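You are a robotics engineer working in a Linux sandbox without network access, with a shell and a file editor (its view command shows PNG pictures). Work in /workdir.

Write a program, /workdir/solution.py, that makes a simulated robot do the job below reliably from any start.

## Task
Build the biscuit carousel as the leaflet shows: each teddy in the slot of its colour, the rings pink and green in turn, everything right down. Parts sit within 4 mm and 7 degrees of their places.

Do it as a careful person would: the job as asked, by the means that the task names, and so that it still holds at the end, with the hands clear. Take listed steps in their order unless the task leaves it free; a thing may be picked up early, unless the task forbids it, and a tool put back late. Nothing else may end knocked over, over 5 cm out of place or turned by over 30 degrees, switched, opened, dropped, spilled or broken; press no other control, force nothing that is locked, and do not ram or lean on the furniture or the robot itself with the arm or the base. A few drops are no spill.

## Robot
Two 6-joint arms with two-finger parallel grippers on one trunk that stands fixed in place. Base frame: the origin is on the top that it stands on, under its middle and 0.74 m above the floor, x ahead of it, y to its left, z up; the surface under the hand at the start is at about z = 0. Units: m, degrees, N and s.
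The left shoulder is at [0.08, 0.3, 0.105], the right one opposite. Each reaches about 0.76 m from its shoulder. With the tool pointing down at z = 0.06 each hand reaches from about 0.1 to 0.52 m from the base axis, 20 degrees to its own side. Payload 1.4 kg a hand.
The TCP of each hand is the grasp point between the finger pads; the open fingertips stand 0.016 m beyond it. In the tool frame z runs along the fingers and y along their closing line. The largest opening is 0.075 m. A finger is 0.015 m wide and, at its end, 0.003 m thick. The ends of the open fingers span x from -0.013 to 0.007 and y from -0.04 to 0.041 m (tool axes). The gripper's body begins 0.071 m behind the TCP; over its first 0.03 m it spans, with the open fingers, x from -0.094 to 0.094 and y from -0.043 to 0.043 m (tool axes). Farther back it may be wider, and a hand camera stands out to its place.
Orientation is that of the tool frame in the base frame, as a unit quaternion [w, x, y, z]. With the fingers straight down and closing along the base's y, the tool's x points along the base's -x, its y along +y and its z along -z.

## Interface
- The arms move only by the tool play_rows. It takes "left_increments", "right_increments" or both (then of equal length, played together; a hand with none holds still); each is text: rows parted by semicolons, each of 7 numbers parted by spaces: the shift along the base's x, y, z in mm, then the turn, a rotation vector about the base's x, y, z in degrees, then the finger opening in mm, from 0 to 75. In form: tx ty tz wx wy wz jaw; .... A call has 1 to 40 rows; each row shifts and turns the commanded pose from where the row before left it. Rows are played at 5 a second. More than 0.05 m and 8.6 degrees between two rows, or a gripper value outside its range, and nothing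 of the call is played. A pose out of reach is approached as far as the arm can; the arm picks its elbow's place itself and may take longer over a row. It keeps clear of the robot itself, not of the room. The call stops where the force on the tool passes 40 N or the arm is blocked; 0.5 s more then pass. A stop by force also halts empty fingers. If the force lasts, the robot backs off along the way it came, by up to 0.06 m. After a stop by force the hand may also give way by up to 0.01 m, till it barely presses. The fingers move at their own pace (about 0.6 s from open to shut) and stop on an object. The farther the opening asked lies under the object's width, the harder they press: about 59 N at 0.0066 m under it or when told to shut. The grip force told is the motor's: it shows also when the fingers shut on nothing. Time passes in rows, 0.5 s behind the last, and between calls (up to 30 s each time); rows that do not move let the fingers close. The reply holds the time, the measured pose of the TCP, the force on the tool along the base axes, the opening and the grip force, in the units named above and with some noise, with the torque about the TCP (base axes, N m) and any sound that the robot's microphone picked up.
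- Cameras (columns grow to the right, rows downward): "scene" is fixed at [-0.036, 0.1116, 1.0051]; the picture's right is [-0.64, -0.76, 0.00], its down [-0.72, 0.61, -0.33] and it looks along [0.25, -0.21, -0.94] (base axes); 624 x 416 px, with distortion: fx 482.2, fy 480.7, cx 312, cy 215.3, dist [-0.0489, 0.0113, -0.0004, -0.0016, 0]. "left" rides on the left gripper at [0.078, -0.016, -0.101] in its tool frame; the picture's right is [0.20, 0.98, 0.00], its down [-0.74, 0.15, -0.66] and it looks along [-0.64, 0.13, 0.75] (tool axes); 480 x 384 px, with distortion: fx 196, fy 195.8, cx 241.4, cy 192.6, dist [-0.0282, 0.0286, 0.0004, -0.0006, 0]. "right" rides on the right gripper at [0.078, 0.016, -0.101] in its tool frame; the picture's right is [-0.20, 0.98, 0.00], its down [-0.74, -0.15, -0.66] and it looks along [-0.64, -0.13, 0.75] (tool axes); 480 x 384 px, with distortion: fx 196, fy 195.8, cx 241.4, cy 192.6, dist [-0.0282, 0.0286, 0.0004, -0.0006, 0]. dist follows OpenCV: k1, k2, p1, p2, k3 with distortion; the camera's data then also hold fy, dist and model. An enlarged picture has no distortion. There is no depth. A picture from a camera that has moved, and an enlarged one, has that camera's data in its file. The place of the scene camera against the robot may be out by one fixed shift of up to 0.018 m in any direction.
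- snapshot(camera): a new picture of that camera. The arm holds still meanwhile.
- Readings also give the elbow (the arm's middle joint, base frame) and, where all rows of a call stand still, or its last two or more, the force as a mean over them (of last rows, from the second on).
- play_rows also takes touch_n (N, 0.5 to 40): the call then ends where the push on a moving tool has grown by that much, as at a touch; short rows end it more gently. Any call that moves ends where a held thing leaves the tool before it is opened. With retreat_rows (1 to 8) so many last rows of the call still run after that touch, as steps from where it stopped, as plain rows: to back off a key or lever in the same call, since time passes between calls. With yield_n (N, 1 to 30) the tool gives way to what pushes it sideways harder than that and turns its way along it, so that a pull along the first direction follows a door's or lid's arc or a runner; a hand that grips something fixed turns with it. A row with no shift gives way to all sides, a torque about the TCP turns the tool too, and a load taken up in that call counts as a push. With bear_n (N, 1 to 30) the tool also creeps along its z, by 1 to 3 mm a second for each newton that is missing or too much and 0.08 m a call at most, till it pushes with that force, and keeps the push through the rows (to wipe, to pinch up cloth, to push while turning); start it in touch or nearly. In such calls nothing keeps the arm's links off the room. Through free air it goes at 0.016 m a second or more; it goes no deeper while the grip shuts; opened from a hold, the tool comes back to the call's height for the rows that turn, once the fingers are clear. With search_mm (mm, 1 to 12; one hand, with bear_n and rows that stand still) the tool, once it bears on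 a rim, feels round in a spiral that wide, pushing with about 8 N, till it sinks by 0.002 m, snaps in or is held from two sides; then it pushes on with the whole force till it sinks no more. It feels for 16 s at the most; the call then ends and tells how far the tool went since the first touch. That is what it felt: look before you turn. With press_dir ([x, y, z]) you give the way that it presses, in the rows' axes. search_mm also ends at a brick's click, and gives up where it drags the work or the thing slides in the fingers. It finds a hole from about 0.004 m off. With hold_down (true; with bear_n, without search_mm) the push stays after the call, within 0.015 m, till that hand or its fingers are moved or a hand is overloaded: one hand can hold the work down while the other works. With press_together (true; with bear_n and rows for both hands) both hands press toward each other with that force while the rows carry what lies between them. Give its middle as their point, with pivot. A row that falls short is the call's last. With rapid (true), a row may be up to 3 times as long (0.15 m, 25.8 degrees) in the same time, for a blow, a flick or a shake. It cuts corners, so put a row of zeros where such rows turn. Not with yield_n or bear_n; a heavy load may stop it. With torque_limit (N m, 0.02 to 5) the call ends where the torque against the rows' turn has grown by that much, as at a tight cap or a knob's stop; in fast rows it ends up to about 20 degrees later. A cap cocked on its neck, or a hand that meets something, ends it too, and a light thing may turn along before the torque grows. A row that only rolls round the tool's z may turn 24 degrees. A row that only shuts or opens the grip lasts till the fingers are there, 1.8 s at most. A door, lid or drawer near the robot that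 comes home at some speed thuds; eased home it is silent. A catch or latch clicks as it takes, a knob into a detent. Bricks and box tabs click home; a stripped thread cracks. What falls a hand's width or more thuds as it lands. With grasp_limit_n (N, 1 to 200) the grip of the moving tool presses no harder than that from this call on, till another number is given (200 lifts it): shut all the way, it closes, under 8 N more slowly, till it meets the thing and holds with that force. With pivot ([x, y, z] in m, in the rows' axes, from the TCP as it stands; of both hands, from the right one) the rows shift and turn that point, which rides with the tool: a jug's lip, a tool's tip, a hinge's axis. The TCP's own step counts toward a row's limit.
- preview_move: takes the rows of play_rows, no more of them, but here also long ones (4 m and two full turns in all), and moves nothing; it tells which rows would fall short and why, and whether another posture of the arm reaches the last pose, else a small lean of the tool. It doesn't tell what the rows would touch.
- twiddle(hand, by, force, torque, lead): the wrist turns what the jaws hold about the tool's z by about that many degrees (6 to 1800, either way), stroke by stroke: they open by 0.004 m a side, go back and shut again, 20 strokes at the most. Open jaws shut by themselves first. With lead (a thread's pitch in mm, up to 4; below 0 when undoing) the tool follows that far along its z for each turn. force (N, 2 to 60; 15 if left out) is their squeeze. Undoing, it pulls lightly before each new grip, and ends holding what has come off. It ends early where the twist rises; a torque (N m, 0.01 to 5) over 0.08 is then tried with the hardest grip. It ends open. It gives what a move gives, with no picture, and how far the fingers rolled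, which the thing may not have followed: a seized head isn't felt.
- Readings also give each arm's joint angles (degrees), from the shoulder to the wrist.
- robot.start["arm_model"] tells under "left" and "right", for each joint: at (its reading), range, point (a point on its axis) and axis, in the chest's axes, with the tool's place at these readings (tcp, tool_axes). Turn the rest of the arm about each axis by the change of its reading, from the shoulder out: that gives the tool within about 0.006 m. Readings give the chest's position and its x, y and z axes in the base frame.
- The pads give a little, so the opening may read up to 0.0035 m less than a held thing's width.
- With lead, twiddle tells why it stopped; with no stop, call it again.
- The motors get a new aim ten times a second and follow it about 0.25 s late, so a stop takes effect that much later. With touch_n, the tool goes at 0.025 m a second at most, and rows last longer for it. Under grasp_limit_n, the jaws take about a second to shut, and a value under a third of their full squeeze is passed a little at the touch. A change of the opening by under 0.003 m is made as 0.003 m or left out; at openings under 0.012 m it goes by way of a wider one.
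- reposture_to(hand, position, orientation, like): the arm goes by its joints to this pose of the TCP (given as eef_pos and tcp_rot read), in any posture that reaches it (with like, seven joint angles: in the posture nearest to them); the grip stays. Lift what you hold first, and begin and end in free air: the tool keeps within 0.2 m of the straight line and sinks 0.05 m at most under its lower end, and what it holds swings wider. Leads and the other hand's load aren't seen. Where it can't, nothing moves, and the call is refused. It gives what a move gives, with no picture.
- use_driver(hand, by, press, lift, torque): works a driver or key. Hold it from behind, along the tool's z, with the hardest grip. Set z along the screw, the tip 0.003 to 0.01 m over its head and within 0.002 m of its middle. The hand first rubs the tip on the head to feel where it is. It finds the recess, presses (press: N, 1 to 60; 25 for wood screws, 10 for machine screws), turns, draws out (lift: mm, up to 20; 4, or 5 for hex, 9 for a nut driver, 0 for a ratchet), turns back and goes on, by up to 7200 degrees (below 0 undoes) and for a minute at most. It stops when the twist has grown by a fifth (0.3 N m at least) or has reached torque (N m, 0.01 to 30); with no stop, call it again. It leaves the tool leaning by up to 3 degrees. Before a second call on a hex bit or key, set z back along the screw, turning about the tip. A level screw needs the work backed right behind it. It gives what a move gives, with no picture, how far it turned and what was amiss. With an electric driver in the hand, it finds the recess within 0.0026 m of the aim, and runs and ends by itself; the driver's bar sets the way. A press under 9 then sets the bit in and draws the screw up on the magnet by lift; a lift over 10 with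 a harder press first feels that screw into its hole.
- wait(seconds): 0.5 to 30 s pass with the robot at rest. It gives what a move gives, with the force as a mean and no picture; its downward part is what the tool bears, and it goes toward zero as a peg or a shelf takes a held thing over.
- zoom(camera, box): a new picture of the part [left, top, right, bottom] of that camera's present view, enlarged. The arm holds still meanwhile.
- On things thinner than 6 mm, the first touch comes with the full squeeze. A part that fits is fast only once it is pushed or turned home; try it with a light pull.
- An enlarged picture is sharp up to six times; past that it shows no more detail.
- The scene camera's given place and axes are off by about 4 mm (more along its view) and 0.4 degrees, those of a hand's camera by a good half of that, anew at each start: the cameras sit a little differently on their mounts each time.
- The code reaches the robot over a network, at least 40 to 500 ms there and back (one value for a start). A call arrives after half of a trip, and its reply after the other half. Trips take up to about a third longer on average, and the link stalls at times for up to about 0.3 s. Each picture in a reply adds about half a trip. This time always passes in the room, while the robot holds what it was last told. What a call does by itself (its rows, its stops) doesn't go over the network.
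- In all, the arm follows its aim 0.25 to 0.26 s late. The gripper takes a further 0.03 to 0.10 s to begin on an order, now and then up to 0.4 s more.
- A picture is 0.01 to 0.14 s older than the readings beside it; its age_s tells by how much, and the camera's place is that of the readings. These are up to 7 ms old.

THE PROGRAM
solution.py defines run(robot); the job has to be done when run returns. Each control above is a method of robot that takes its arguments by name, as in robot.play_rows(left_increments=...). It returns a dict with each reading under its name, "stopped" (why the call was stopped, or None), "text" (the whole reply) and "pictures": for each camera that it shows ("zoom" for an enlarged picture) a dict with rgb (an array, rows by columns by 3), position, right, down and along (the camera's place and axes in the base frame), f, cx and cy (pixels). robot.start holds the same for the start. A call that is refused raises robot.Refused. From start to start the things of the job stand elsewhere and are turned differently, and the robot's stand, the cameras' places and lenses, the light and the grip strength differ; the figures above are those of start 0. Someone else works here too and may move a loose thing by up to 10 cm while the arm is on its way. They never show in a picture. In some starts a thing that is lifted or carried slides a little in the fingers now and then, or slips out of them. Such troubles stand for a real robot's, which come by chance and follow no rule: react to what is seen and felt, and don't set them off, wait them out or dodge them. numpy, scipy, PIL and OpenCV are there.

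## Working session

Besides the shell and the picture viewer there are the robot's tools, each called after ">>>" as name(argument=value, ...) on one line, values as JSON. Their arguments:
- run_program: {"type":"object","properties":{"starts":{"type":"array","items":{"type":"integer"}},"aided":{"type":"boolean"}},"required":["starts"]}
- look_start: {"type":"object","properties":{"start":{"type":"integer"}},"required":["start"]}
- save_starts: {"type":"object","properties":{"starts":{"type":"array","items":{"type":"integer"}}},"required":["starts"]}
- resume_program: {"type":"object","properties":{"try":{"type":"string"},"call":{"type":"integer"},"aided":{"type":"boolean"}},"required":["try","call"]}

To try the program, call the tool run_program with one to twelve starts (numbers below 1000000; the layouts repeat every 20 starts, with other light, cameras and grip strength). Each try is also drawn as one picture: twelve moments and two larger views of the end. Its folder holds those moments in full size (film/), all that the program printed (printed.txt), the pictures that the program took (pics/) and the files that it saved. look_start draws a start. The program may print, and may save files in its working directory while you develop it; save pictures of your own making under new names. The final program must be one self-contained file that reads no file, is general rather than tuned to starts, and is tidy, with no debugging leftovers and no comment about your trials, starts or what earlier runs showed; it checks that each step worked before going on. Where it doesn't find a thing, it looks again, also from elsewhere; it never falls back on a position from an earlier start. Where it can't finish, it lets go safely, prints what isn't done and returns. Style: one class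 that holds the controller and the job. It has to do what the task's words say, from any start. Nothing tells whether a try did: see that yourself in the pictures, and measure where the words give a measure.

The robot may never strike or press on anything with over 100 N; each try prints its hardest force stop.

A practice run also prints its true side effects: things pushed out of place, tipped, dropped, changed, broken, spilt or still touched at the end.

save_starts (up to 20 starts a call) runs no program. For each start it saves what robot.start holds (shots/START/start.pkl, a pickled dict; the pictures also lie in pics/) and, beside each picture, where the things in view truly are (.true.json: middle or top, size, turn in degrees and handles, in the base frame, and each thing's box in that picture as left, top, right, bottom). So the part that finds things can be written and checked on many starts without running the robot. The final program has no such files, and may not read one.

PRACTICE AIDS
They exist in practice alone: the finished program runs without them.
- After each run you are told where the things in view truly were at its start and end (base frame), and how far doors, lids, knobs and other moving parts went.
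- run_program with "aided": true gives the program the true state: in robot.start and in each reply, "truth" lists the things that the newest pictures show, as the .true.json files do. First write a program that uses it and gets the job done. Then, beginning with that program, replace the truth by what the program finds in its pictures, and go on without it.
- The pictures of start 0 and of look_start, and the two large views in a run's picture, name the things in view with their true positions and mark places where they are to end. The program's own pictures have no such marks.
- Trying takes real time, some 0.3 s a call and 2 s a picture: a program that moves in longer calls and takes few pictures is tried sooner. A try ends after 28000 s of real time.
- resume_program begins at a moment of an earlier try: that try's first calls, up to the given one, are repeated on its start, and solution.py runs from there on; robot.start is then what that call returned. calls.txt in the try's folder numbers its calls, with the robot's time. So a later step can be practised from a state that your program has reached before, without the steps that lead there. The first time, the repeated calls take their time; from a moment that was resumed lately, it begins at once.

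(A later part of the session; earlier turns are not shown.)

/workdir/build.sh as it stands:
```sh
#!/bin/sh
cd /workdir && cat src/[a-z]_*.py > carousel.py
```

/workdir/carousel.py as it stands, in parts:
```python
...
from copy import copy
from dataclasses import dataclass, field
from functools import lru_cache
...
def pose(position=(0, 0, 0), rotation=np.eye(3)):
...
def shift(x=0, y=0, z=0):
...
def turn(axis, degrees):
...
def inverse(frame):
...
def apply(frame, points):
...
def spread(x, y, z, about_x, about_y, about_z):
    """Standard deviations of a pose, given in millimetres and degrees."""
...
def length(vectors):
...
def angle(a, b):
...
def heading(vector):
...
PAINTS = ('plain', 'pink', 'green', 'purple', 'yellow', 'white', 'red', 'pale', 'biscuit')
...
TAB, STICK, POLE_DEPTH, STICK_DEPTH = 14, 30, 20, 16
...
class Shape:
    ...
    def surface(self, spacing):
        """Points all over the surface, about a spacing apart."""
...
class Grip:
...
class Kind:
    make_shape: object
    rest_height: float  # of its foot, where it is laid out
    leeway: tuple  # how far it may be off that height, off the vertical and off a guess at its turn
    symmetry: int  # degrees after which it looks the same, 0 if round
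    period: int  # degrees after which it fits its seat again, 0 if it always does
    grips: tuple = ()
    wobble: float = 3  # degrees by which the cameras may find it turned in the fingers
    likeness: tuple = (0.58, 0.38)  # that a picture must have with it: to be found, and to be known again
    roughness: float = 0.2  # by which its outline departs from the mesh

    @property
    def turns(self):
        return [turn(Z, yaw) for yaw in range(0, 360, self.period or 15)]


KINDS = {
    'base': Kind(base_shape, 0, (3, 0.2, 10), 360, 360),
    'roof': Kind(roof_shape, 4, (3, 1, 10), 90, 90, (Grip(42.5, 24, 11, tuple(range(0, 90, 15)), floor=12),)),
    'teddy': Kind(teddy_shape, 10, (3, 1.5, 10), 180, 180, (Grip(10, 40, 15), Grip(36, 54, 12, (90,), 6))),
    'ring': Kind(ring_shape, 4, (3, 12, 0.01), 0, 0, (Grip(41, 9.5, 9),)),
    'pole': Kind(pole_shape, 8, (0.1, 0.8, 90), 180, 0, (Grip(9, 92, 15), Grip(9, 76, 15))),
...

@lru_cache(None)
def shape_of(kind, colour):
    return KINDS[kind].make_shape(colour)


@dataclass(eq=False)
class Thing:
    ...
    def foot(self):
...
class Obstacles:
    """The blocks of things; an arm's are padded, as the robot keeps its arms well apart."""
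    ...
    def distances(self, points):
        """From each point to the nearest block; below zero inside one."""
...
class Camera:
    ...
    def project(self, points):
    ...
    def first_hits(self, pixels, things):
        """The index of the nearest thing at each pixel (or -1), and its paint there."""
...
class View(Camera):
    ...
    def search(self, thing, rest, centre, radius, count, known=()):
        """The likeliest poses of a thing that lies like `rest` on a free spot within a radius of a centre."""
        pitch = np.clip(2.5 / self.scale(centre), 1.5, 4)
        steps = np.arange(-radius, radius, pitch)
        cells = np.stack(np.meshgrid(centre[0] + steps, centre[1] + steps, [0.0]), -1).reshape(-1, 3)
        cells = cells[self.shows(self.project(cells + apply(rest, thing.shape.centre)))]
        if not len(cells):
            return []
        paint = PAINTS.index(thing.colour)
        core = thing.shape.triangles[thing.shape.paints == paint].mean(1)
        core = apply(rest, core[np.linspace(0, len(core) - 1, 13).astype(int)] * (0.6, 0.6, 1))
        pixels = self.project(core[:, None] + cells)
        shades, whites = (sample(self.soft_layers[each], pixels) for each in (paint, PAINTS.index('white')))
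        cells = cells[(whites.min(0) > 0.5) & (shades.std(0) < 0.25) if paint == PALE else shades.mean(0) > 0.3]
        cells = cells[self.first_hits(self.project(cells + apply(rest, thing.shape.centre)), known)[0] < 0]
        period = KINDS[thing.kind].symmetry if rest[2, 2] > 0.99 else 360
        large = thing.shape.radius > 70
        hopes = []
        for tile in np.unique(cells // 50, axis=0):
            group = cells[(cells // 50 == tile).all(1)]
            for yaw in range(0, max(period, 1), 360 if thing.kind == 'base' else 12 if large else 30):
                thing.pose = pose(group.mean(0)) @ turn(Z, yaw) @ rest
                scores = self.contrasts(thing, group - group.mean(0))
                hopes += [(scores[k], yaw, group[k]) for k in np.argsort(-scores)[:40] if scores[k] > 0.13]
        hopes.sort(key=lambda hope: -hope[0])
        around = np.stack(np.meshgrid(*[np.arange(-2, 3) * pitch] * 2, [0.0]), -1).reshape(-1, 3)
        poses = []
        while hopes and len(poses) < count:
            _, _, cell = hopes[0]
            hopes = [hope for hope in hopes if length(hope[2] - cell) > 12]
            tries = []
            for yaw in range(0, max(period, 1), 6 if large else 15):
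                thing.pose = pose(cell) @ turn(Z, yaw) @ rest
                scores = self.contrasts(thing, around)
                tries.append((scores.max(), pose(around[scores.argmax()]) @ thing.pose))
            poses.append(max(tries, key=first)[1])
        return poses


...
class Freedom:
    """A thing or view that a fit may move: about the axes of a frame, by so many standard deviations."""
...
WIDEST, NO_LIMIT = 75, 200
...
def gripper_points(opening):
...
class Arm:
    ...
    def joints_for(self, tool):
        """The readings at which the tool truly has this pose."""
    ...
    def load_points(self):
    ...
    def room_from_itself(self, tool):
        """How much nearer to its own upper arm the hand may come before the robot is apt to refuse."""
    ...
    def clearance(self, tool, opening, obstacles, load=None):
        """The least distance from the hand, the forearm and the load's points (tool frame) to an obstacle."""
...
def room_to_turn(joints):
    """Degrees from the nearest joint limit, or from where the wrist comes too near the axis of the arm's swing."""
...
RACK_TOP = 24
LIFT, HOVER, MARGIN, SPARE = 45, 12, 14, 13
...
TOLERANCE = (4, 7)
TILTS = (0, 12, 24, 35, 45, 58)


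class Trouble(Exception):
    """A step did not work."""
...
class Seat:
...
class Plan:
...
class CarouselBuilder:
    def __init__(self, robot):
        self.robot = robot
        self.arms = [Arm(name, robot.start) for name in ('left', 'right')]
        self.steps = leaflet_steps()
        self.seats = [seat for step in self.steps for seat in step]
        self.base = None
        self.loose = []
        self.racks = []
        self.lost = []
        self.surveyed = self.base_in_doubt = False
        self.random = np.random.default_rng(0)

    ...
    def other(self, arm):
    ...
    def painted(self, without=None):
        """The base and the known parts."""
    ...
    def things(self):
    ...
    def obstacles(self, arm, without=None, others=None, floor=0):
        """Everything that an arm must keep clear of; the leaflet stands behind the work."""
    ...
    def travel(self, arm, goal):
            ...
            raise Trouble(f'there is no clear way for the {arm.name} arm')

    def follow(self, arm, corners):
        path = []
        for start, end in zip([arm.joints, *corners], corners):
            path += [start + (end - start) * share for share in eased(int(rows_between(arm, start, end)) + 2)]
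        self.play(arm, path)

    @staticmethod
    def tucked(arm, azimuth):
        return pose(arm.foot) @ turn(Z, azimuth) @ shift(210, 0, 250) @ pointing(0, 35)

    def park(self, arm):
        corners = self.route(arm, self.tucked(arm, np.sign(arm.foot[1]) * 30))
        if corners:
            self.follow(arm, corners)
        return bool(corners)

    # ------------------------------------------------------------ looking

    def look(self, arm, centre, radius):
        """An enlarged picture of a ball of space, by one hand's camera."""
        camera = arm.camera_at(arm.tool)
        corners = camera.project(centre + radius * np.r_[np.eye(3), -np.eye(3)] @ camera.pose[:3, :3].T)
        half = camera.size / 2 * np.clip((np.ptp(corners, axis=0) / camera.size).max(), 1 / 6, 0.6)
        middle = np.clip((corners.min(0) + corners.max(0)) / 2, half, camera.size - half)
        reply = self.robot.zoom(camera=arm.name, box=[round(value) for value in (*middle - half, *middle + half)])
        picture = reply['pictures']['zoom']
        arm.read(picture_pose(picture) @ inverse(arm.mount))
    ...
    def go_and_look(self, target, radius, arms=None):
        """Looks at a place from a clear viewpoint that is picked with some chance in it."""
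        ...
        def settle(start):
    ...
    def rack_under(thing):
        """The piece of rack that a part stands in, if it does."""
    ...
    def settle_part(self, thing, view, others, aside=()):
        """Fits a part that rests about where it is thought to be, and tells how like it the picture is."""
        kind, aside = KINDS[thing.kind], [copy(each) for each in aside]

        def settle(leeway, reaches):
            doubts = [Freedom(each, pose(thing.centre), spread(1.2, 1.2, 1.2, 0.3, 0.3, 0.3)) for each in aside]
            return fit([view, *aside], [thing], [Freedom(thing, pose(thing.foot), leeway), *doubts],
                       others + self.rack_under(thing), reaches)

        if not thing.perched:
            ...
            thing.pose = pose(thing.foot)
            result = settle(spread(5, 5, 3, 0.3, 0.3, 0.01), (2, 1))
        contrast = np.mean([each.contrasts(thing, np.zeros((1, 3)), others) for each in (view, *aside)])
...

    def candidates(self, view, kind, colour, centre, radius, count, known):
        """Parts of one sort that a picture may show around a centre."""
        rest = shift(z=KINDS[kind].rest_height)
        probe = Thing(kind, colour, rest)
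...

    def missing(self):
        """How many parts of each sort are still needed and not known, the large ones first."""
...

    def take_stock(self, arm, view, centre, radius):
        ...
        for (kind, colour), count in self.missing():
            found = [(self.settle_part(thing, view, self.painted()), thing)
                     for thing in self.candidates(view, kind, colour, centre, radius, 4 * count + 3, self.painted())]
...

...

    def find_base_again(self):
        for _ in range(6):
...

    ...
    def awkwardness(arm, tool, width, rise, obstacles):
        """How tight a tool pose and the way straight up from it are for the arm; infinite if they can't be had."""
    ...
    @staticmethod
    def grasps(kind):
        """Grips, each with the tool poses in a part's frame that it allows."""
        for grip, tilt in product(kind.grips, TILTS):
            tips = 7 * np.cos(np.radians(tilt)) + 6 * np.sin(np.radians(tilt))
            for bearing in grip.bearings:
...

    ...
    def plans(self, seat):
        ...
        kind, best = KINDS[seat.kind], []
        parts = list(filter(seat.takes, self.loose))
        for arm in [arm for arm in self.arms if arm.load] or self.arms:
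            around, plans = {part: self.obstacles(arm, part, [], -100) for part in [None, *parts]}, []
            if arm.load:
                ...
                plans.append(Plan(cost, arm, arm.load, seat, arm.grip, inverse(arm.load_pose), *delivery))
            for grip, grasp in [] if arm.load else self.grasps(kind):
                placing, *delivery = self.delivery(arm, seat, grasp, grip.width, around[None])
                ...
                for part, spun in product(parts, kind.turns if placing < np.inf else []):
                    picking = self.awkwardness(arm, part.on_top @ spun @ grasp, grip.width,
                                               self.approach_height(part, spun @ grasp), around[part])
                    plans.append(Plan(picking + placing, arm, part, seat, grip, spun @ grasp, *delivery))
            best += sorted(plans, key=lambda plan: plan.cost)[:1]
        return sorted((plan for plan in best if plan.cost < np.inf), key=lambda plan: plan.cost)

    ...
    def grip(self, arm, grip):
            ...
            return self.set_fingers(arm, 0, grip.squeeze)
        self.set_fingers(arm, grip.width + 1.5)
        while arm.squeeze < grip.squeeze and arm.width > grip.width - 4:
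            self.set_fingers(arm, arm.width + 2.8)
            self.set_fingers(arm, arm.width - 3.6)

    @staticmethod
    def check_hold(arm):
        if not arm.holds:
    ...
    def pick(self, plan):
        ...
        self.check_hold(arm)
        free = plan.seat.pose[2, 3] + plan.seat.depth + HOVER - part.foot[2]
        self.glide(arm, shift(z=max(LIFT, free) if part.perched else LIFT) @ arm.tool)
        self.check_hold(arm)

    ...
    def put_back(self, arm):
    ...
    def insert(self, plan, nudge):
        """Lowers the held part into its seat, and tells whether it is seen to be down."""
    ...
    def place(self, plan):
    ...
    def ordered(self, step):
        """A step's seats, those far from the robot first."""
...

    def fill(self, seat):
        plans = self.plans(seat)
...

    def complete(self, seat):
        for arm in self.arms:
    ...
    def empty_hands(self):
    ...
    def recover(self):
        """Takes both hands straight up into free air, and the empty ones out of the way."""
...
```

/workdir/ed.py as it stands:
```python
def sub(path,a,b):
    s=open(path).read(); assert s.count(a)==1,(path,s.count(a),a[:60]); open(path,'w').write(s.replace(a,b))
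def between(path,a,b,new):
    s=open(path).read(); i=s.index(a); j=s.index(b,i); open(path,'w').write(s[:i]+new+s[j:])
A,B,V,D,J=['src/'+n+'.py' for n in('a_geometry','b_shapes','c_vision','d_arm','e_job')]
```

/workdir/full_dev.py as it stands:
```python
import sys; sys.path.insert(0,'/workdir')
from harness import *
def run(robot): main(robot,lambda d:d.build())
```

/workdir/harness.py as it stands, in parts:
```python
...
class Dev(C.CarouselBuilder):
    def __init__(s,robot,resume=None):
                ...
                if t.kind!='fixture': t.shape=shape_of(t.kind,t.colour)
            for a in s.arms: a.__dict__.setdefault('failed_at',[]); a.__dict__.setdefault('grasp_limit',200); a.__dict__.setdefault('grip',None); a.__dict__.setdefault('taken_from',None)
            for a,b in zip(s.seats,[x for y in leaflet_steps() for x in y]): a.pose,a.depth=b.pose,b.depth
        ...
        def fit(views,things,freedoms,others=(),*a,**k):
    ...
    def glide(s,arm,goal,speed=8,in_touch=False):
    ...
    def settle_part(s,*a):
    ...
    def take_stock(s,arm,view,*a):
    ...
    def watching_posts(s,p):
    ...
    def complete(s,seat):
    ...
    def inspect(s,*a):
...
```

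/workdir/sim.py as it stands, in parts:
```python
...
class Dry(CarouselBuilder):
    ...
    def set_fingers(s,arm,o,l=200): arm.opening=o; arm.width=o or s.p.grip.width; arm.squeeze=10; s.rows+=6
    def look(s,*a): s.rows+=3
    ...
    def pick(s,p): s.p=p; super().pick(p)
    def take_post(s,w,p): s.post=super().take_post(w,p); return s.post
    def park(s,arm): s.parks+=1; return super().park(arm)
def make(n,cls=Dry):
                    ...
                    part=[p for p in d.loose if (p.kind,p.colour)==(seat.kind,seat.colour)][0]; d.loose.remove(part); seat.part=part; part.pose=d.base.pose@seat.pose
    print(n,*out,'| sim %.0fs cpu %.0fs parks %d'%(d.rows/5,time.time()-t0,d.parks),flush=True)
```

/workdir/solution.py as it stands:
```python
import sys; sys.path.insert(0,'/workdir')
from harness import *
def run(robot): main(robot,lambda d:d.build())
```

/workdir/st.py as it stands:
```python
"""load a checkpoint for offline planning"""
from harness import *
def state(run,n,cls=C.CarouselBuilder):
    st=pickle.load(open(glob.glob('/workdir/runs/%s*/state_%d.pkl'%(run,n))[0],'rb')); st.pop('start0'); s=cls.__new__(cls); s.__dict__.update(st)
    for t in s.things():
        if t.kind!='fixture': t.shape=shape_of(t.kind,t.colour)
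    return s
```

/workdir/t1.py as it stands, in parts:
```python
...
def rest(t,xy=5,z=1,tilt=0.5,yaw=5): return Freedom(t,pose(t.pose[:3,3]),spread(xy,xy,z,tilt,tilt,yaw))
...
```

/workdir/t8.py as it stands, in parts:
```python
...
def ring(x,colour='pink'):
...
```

```bash
cd /workdir && export OMP_NUM_THREADS=1 OPENBLAS_NUM_THREADS=1 && cp -r src src_034 && sed -i 's/perched/astray/g' src/*.py && cat > /tmp/e1.py <<'E'
import sys; sys.path.insert(0,'/workdir')
from ed import *
sub(A,'from dataclasses import dataclass, field','from dataclasses import dataclass, field, replace')
sub(B,"    astray: bool = False  # it was let go on the carousel","    astray: bool = False  # it has fallen or was let go on the carousel, so it may lie anyhow")
sub(B,'''    @property
    def on_top(self):
        """Its pose, raised where an error of measurement puts it into the table."""
        return shift(z=max(0, -apply(self.pose, self.shape.triangles)[..., 2].min())) @ self.pose
''','''    @property
    def heights(self):
        return apply(self.pose, self.shape.triangles)[..., 2]

    @property
    def on_top(self):
        """Its pose, raised where that would put it into the table."""
        return shift(z=max(0, -self.heights.min())) @ self.pose
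''')
sub(B,'''    wobble: float = 3  #''','''    falls: tuple = (0,)  # tilts at which it comes to lie if it is dropped
    wobble: float = 3  #''')
between(B,"    'teddy': Kind(","}\n\n\n@lru_cache(None)\ndef shape_of",'''    'teddy': Kind(teddy_shape, 10, (3, 1.5, 10), 180, 180, (Grip(10, 40, 15), Grip(36, 54, 12, (90,), 6)), (90,),
                  likeness=(0.58, 0.3)),
    'ring': Kind(ring_shape, 4, (3, 12, 0.01), 0, 0, (Grip(41, 9.5, 9),)),
    'pole': Kind(pole_shape, 8, (0.1, 0.8, 90), 180, 0, (Grip(9, 92, 15), Grip(9, 76, 15)), (90,)),
    'heart': Kind(heart_shape, 8, (3, 1.5, 10), 180, 180,
                  (Grip(8.5, STICK + 15, 15), Grip(32, STICK + 20, 9, (90,), 6)), (90,)),
    'meringue': Kind(meringue_shape, 4, (1.5, 0.5, 0.01), 0, 0, (Grip(22.7, 9, 2.6),), (0, 110),
                     wobble=1.5, likeness=(0.72, 0.6), roughness=0.45),
''')
sub(V,'''        paint = PAINTS.index(thing.colour)
        core = thing.shape.triangles[thing.shape.paints == paint].mean(1)
        core = apply(rest, core[np.linspace(0, len(core) - 1, 13).astype(int)] * (0.6, 0.6, 1))
''','''        paint, lying = PAINTS.index(thing.colour), rest[2, 2] < 0.99
        inset, enough = (0.2, 0.1) if lying else (0.6, 0.3)
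        core = thing.shape.triangles[thing.shape.paints == paint].mean(1)
        core = apply(rest, core[np.linspace(0, len(core) - 1, 13).astype(int)]) * (inset, inset, 1)
''')
sub(V,"shades.mean(0) > 0.3]","shades.mean(0) > enough]")
sub(V,'''        period = KINDS[thing.kind].symmetry if rest[2, 2] > 0.99 else 360
        large = thing.shape.radius > 70
''','''        period = 360 if lying else max(KINDS[thing.kind].symmetry, 1)
        stride = 6 if lying and thing.shape.radius > 50 else 12 if lying or thing.shape.radius > 70 else 30
''')
sub(V,"range(0, max(period, 1), 360 if thing.kind == 'base' else 12 if large else 30)","range(0, period, 360 if thing.kind == 'base' else stride)")
sub(V,"range(0, max(period, 1), 6 if large else 15)","range(0, period, stride // 2)")

sub(J,'''TILTS = (0, 12, 24, 35, 45, 58)
''','''TILTS, FLAT_TILTS = (0, 12, 24, 35, 45, 58), (66, 78, 90)
HARD = 24  # the cost of a plan above which a part is rather put down on the way and gripped anew
''')
sub(J,'''        self.lost = []
        self.surveyed''','''        self.lost = []
        self.vacated = []
        self.surveyed''')
between(J,'''        def settle(leeway, reaches):''','''        if thing.kind == 'ring' and not thing.astray''','''        def settle(pivot, leeway, reaches):
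            doubts = [Freedom(each, pose(thing.centre), spread(1.2, 1.2, 1.2, 0.3, 0.3, 0.3)) for each in aside]
            return fit([view, *aside], [thing], [Freedom(thing, pose(pivot), leeway), *doubts],
                       others + self.rack_under(thing), reaches)

        rise, lean, yaw = kind.leeway
        if thing.astray:
            result = settle(thing.centre, spread(10, 10, 5, 8, 8, max(yaw, 8)), (8, 5, 2.5, 1.2, 0.8))
        else:
            thing.pose = shift(z=kind.rest_height - thing.foot[2]) @ thing.pose
            result = settle(thing.foot, spread(10, 10, rise, lean, lean, yaw), (5, 2.5, 1.2, 0.8))
''')
sub(J,"result = settle(spread(5, 5, 3, 0.3, 0.3, 0.01), (2, 1))","result = settle(thing.foot, spread(5, 5, 3, 0.3, 0.3, 0.01), (2, 1))")
sub(J,'''    def candidates(self, view, kind, colour, centre, radius, count, known):
        """Parts of one sort that a picture may show around a centre."""
''','''    @staticmethod
    def candidates(view, kind, colour, centre, radius, count, known):
        """Parts of one sort that a picture may show around a centre, standing as they are laid out."""
''')
sub(J,'''    def missing(self):''','''    def fallen(self, view, kind, colour, centre, radius):
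        """Parts of one sort that a picture may show lying on the table, or on or against the base or the rack."""
        supports, probe = Obstacles([self.base, *self.racks]), Thing(kind, colour, np.eye(4))
        for tilt, height in product(KINDS[kind].falls, (2, 14, 26)):
            probe.pose = turn(X, tilt) @ pose(-probe.shape.centre)
            for start in view.search(probe, shift(z=height) @ probe.on_top, centre, radius, 2, self.painted(self.base)):
                thing = Thing(kind, colour, start, astray=True)
                gap = supports.distances(np.array([[*thing.centre[:2], 20]]))[0]
                if gap > -3 if height < 5 else gap < 60 - 2 * height:
                    yield thing

    def missing(self):''')
between(J,'''            found = [(self.settle_part(thing, view, self.painted()), thing)''','''    def find_base_again''','''            things = self.candidates(view, kind, colour, centre, radius, 4 * count + 3, self.painted())
            things += self.fallen(view, kind, colour, centre, radius) if self.lost else []
            found = [(self.settle_part(thing, view, self.painted()) - 0.05 * thing.astray, thing) for thing in things]
            for likeness, thing in sorted(found, key=first, reverse=True)[:2 * count + 1]:
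                known, middle = self.painted(self.base if thing.astray else None), thing.centre[None]
                if (count and likeness > KINDS[kind].likeness[0] - 0.1
                        and Obstacles(known).distances(middle)[0] > (6 if thing.astray else 18)
                        and view.first_hits(view.project(middle), known)[0][0] < 0
                        and self.settle_part(thing, self.look(arm, thing.centre, thing.shape.radius + 15), self.painted())
                        > KINDS[kind].likeness[0]):
                    self.loose.append(thing)
                    self.racks += self.rack_under(thing)
                    count -= 1

    def survey(self, seat):
        """Looks over the table from ever new viewpoints: at first for all parts, later until a seat's part is known."""
        tiles = [np.array([x, self.base.foot[1] + y, 0]) for x, y in (
            (400, 240), (330, -240), (240, 260), (150, 90), (330, 450), (170, -130), (330, -450), (130, 400))]
        eager = 3 * len(self.lost) + (0 if self.surveyed else len(tiles) + 3)
        for k, centre in enumerate(self.lost * 3 + tiles * 3):
            if not self.missing() or k >= eager and any(map(seat.takes, self.loose)):
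                break
            with suppress(Trouble):
                self.take_stock(*self.go_and_look(centre + 30 * Z, 170), centre, 200)
        self.surveyed, self.lost = True, self.lost[-2:] if self.missing() else []

''')
sub(J,'''    def grasps(kind):
        """Grips, each with the tool poses in a part's frame that it allows."""
        for grip, tilt in product(kind.grips, TILTS):
            tips = 7''','''    def grasps(kind, tilts):
        """Grips, each with the tool poses in a part's frame that it allows."""
        for grip, tilt in product(kind.grips, tilts):
            tips = 7''')
sub(J,'''    @staticmethod
    def approach_height(part, grasp):
        """How far above its grasp the fingers are well clear of a part."""
        return max(LIFT, apply(part.pose, part.shape.triangles)[..., 2].max() - (part.pose @ grasp)[2, 3] + 35)
''','''    @staticmethod
    def approach_height(part, grasp):
        """How far above its grasp the fingers are well clear of a part."""
        return max(LIFT, part.heights.max() - (part.pose @ grasp)[2, 3] + 35)

    def pickup(self, arm, part, grip, grasp, obstacles):
        """The cost of taking a part by a grasp, and that grasp: lifted if the fingertips would reach under the part."""
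        tool, points = part.pose @ grasp, gripper_points(round(grip.width + SPARE))
        lift = max(part.heights.min() + 1.6 - apply(tool, points[points[:, 2] > 10])[:, 2].min(), 0) * part.astray
        grasp = inverse(part.pose) @ shift(z=lift) @ tool
        cost = self.awkwardness(arm, part.on_top @ grasp, grip.width, self.approach_height(part, grasp), obstacles)
        return cost + 25 * abs(tool[2, 1]) * (lift > 0), grasp
''')
sub(J,'''        parts = list(filter(seat.takes, self.loose))
''','''        parts = list(filter(seat.takes, self.loose))
        tilts = TILTS + FLAT_TILTS * any(part.astray for part in parts)
''')
sub(J,"self.grasps(kind):","self.grasps(kind, tilts):")
sub(J,'''                    picking = self.awkwardness(arm, part.on_top @ spun @ grasp, grip.width,
                                               self.approach_height(part, spun @ grasp), around[part])
                    plans.append(Plan(picking + placing, arm, part, seat, grip, spun @ grasp, *delivery))
''','''                    picking, taken = self.pickup(arm, part, grip, spun @ grasp, around[part])
                    plans.append(Plan(picking + placing, arm, part, seat, grip, taken, *delivery))
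''')
sub(J,'''        self.set_fingers(arm, grip.width + 1.5)
        while arm.squeeze < grip.squeeze and arm.width > grip.width - 4:
            self.set_fingers(arm, arm.width + 2.8)
            self.set_fingers(arm, arm.width - 3.6)
''','''        self.set_fingers(arm, grip.width + 1.5)
        for step in (2.8, -3.6) * 8:
            if step > 0 and (arm.squeeze > grip.squeeze or arm.width < grip.width - 4):
                break
            with suppress(Trouble):  # the robot may take the short release for a loss
                self.set_fingers(arm, arm.width + step)
''')
sub(J,'''        free = plan.seat.pose[2, 3] + plan.seat.depth + HOVER - part.foot[2]
        self.glide(arm, shift(z=max(LIFT, free) if part.astray else LIFT) @ arm.tool)
''','''        clear = apply(self.base.pose @ plan.seat.pose, (plan.seat.depth + HOVER) * Z) - part.foot
        self.glide(arm, shift(z=max(LIFT, clear[2] * (length(clear[:2]) < 15))) @ arm.tool)
''')
between(J,'''    def fill(self, seat):''','''    def complete(self, seat):''','''    def carry(self, plans):
        """Carries out the best plan that the free hand can watch, and returns it."""
        plan, posts = next(((plan, posts) for plan in plans if (posts := self.watching_posts(plan))), (plans[0], []))
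        arm, watcher = plan.arm, self.other(plan.arm)
        if watcher.opening != WIDEST:
            self.set_fingers(watcher, WIDEST)
        post = self.take_post(watcher, posts)
        try:
            if not arm.load:
                self.pick(plan)
            self.travel(arm, shift(z=plan.seat.depth + HOVER) @ self.base.pose @ plan.delivery)
            self.take_post(watcher, posts if post is None else [post, *posts])
            self.place(plan)
        except Trouble:
            arm.failed_at.append(self.base.pose @ plan.delivery if arm.load else plan.part.pose @ plan.grasp)
            raise
        return plan

    def relay(self, seat, cost):
        """Puts a part down where it is handier, if that costs less: a teddy in another slot, a ring where an earlier
        one lay, a fallen part on its own spot but turned round. Tells whether it did."""
        def easier(stages):
            return sorted((plan for stage in stages for plan in self.plans(stage) if plan.cost < cost - 5),
                          key=lambda plan: plan.cost)

        slots = [replace(slot, colour=seat.colour) for slot in self.seats
                 if slot.kind == seat.kind == 'teddy' and slot is not seat and not slot.part]
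        if plans := easier(slots):
            return bool(self.carry(plans))
        spots = [ring.pose for ring in self.vacated
                 if seat.kind == 'ring' and Obstacles(self.painted()).distances(ring.centre[None])[0] > 30]
        spots += [pose(part.centre + 8 * Z) @ turn(Z, yaw) @ pose(-part.centre) @ part.pose for yaw in (-100, 100)
                  for part in filter(seat.takes, self.loose) if part.pose[2, 2] < 0.5]
        for plan in easier(Seat(seat.kind, seat.colour, inverse(self.base.pose) @ spot, RACK_TOP) for spot in spots):
            if not plan.arm.load:
                self.pick(plan)
            plan.arm.taken_from = self.base.pose @ plan.delivery @ inverse(plan.grasp)
            self.put_back(plan.arm)
            return True
        return False

    def fill(self, seat):
        plans = self.plans(seat)
        for _ in range(2):
            cost = plans[0].cost if plans else np.inf
            if cost > HARD and self.relay(seat, cost):
                plans = self.plans(seat)
        if not plans:
            self.empty_hands()
            raise Trouble(f'no arm can bring a {seat} to its seat')
        plan = self.carry(plans)
        self.inspect(seat, plan.part, plan.arm)
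        if seat.kind == 'ring' and plan.arm.taken_from[2, 2] > 0.999 and plan.arm.taken_from[2, 3] < 14:
            self.vacated.append(Thing(seat.kind, seat.colour, plan.arm.taken_from))

''')
E
python3 /tmp/e1.py && ./build.sh && sed -i "s/for a in s.arms: a.__dict__.setdefault('failed_at',\[\])/s.__dict__.setdefault('vacated',[])\n            for a in s.arms: a.__dict__.setdefault('failed_at',[])/" harness.py && sed -i "s/    for t in s.things():/    s.__dict__.setdefault('vacated',[])\n    for t in s.things():/" st.py && sed -i "s/    def park(s,arm): s.parks/    def put_back(s,arm): s.relays+='R'; super().put_back(arm)\n    relays=''\n    def park(s,arm): s.parks/; s/'| sim %.0fs/d.relays,'| sim %.0fs/" sim.py && (python3 sim.py "[0,2,13]" > /tmp/s1.txt 2>&1 &) ; python3 sim.py "[1,3,9]" > /tmp/s2.txt 2>&1; sleep 15; cat /tmp/s1.txt /tmp/s2.txt
```

```text
0 rR:14(45+8) rR:9(34) rL:11(34) rL:12(34) rR:14(45) tR:14(34) tL:16(45) tL:13(58) tL:12(45) pR:8(45) pL:7(34) pL:8(34) pL:7(34) rR:7(24) mR:15(24) mR:15(24) mR:14(24) mR:16(24) hL:11(45)  | sim 882s cpu 54s parks 5
2 rR:13(45+8) rR:10(34) rR:8(24) rR:9(24) rR:12(34) tR:15(24) tL:15(58) tR:12(24) tR:13(24) pR:7(34) pR:8(34) pR:8(34) pR:9(45) rR:7(24) mR:13(24) mR:14(24) mR:14(24) mR:13(24) hR:13(34)  | sim 852s cpu 51s parks 7
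13 rR:13(45+8) rL:11(34) rR:10(24) rR:10(34) rL:11(34) tL:15(34) tL:13(58) tR:12(24) tL:12(45) pL:7(34) pL:8(34) pL:7(34) pL:8(34) rR:7(24) mR:15(24) mR:16(24) mR:17(11) mR:15(11) hL:11(45) R | sim 895s cpu 83s parks 4
1 rR:13(45+8) rL:11(34) rR:11(34) rR:9(34) rL:11(34) tR:15(24) tR:13(45) tL:17(45) tL:13(45) pL:8(45) pR:9(45) pL:7(34) pL:8(45) rR:7(24) mR:15(24) mR:15(24) mR:15(24) mR:14(11) hL:12(45) R | sim 909s cpu 58s parks 5
3 rR:13(45+8) rR:9(34) rL:11(24) rL:13(24) [pink ring there is no clear way for the right arm] tL:14(45) tR:12(35) tL:13(45) tL:12(45) pL:8(34) pL:7(34) pL:8(34) pL:7(34) rR:7(24) mR:15(24) mR:15(24) mR:14(24) mR:16(24) hL:10(45)  | sim 785s cpu 62s parks 2
9 rR:14(45+8) rL:12(34) rR:10(24) rL:13(45) rR:11(24) tR:13(24) tR:12(24) tL:14(58) tL:12(45) pR:8(34) pL:7(34) pL:9(45) pL:7(34) rR:7(24) mR:14(24) mR:14(24) mR:15(11) mR:15(24) hL:11(45)  | sim 892s cpu 68s parks 6
```

```bash
cd /workdir && export OMP_NUM_THREADS=1 OPENBLAS_NUM_THREADS=1 && cat > /tmp/d2.py <<'E'
import sys; sys.path.insert(0,'/workdir')
from sim import *
class D(Dry):
    def travel(s,arm,goal):
        try: super().travel(arm,goal)
        except Trouble:
            o=s.other(arm); print('FAIL',arm.name,arm.load,'from',arm.tool[:3,3].round(),np.degrees(arm.joints).round(),'to',goal[:3,3].round(),np.degrees(arm.joints_for(goal)).round(),'other',o.tool[:3,3].round(),np.degrees(o.joints).round())
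            ob=s.obstacles(arm,floor=15); print([ (round(float(arm.clearance(t,arm.width,ob,arm.load_points())),1),round(arm.room_from_itself(t)),round(room_to_turn(arm.joints_for(t)))) for t in (arm.tool,goal)], s.p.cost)
            raise
d=make(3,D)
for seat in d.seats[:5]:
    for k in range(3):
        try: d.fill(seat); print(seat,d.p.arm.name,round(d.p.cost),d.p.arm.taken_from[:3,3].round()); break
        except Trouble as e: print(e); d.recover()
E
python3 /tmp/d2.py
```

```text
pink ring right 13 [261.  45.   8.]
green ring right 9 [149.  54.   0.]
pink ring left 11 [277. 160.   8.]
green ring left 13 [291. 270.   8.]
FAIL right None from [194. 203.  71.] [ 66.  48.  51.  64. -44. -68.] to [191. 201.  71.] [ 67.  35.  76.  36. -35. -42.] other [101. 119. 289.] [-108.  -35.   99.   81.  -47.  -48.]
[(20.7, 178, 22), (10.6, 208, 45)] 11.841017696920506
there is no clear way for the right arm
pink ring left 12 [188. 207.   8.]
```

```bash
cd /workdir && export OMP_NUM_THREADS=1 OPENBLAS_NUM_THREADS=1 && cat > simfall.py <<'E'
"""dry run: one fallen part at a random place"""
import sys
from sim import *
kind=sys.argv[1]; rng=np.random.default_rng(int(sys.argv[3]) if len(sys.argv)>3 else 0)
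class D(Dry):
    def carry(s,plans): p=super().carry(plans); s.trace.append('%s%.0f/%d'%(p.arm.name[0].upper(),p.cost,angle(p.grasp[:3,2],-Z))); return p
    def put_back(s,arm): s.trace.append('turn'); super().put_back(arm)
    def survey(s,seat): pass
for k in range(int(sys.argv[2])):
    n=rng.integers(20); d=make(n,D); d.trace=[]; order=[s for st in d.steps for s in d.ordered(st)]
    seat=rng.choice([s for s in order if s.kind==kind])
    for s in order[:order.index(seat)]:
        p=next(filter(s.takes,d.loose)); d.loose.remove(p); s.part=p; p.pose=d.base.pose@s.pose
    parts=list(filter(seat.takes,d.loose)); part=parts[0]
    for p in parts[1:]: d.loose.remove(p)
    home=part.foot.copy(); part.astray=True; d.loose.remove(part)
    while True:
        xy=home[:2]+rng.normal(0,50,2)+rng.random()*0.5*(d.base.foot-home)[:2]-(30,0); yaw=rng.uniform(0,360)
        part.pose=shift(*xy)@turn(Z,yaw)@turn(X,KINDS[kind].falls[-1])@pose(-part.shape.centre); part.pose=part.on_top
        if xy[0]<home[0]+10 and Obstacles(d.things()).distances(apply(part.pose,part.shape.surface(8))).min()>1: break
    d.loose.append(part); t0=time.time(); res='FAIL'
    for _ in range(2):
        try: d.fill(seat); res='ok'; break
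        except Trouble as e: d.trace.append(str(e)[:14]); d.recover()
    print(n,seat,xy.round(),'foot toward %d'%heading(-(turn(Z,yaw)@turn(X,90))[:3,2]),*d.trace,res,'%.0fs'%(time.time()-t0),flush=True)
E
(timeout 560 python3 simfall.py teddy 24 > /tmp/s1.txt 2>&1 &) ; (timeout 250 python3 simfall.py pole 8; timeout 100 python3 simfall.py heart 8; timeout 200 python3 simfall.py meringue 8) > /tmp/s2.txt 2>&1; sleep 10; cat /tmp/s1.txt /tmp/s2.txt
```

```text
17 yellow teddy [308.   3.] foot toward 38 L18/58 ok 2s
11 purple teddy [278.  24.] foot toward -75 turn turn no arm can bri turn turn no arm can bri FAIL 8s
1 yellow teddy [314.  28.] foot toward -22 R16/58 R13/58 ok 5s
14 green teddy [293. 184.] foot toward -148 turn turn no arm can bri turn turn no arm can bri FAIL 6s
15 yellow teddy [308. 277.] foot toward -162 turn L19/66 L13/58 ok 5s
18 yellow teddy [324. 170.] foot toward 74 L20/65 ok 2s
7 purple teddy [231. -30.] foot toward -174 no arm can bri no arm can bri FAIL 4s
8 yellow teddy [209. 211.] foot toward 95 L18/65 L13/57 ok 5s
1 pink teddy [323.  29.] foot toward -70 turn no arm can bri no arm can bri FAIL 2s
15 pink teddy [316. 138.] foot toward 24 L16/58 ok 2s
16 green teddy [242. 244.] foot toward -115 L54/65 R14/24 ok 4s
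6 yellow teddy [292. 251.] foot toward 140 turn L20/66 L13/57 ok 6s
2 green teddy [309. -96.] foot toward 57 no arm can bri no arm can bri FAIL 2s
11 green teddy [328.  90.] foot toward -81 no arm can bri no arm can bri FAIL 2s
6 purple teddy [305. 169.] foot toward 8 no arm can bri no arm can bri FAIL 4s
14 pink teddy [302. 179.] foot toward -27 no arm can bri no arm can bri FAIL 1s
11 purple teddy [246.  55.] foot toward -155 turn turn no arm can bri L53/65 R13/57 ok 9s
2 green teddy [ 201. -201.] foot toward -34 turn turn no arm can bri turn turn no arm can bri FAIL 5s
9 pink teddy [256.  41.] foot toward -58 turn turn no arm can bri turn turn no arm can bri FAIL 4s
19 purple teddy [261.   0.] foot toward 1 L18/65 R14/11 ok 4s
15 yellow teddy [295. 325.] foot toward -13 no arm can bri no arm can bri FAIL 3s
8 yellow teddy [269. 172.] foot toward 62 L27/58 ok 3s
1 purple teddy [297.  44.] foot toward -157 turn turn no arm can bri turn turn no arm can bri FAIL 6s
3 yellow teddy [267. 227.] foot toward 116 turn turn no arm can bri turn L41/65 ok 6s
17 red pole [282. -85.] foot toward -111 R16/78 ok 4s
9 red pole [266. -13.] foot toward 62 L25/78 ok 8s
19 red pole [331. -73.] foot toward 104 turn turn no arm can bri turn L13/58 ok 21s
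16 red pole [241. 210.] foot toward 95 L11/78 ok 5s
1 red pole [452. -18.] foot toward 142 no arm can bri no arm can bri FAIL 11s
16 red pole [274. 201.] foot toward 118 turn turn L36/78 ok 15s
5 red pole [272. 214.] foot toward -158 L12/78 ok 5s
19 red pole [285.   1.] foot toward -98 L22/58 ok 4s
17 pink heart [ 474. -179.] foot toward -48 R49/78 ok 5s
12 pink heart [411. -22.] foot toward -107 no arm can bri no arm can bri FAIL 1s
17 pink heart [311. -45.] foot toward -123 turn turn no arm can bri turn R14/57 ok 5s
15 pink heart [326.  68.] foot toward 118 no arm can bri no arm can bri FAIL 1s
5 pink heart [272. 124.] foot toward -158 L19/78 ok 2s
13 pink heart [386. -25.] foot toward -53 no arm can bri no arm can bri FAIL 1s
17 pink heart [286. -95.] foot toward -98 R17/78 ok 2s
19 pink heart [ 313. -104.] foot toward 1 no arm can bri no arm can bri FAIL 1s
17 pale meringue [ 242. -491.] foot toward 22 R21/78 ok 3s
12 pale meringue [ 187. -290.] foot toward 102 R29/78 ok 5s
15 pale meringue [ 223. -281.] foot toward -162 turn turn L35/78 ok 7s
9 pale meringue [ 189. -294.] foot toward -129 no arm can bri no arm can bri FAIL 5s
17 pale meringue [ 258. -355.] foot toward -64 turn turn R53/90 ok 7s
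5 pale meringue [ 195. -135.] foot toward 16 turn turn R46/90 ok 8s
14 pale meringue [ 211. -227.] foot toward 122 turn turn R37/66 ok 7s
12 pale meringue [ 193. -364.] foot toward 69 turn turn R19/65 ok 7s
```

```bash
cd /workdir && cp full_dev.py solution.py
```

```text
(no output)
```

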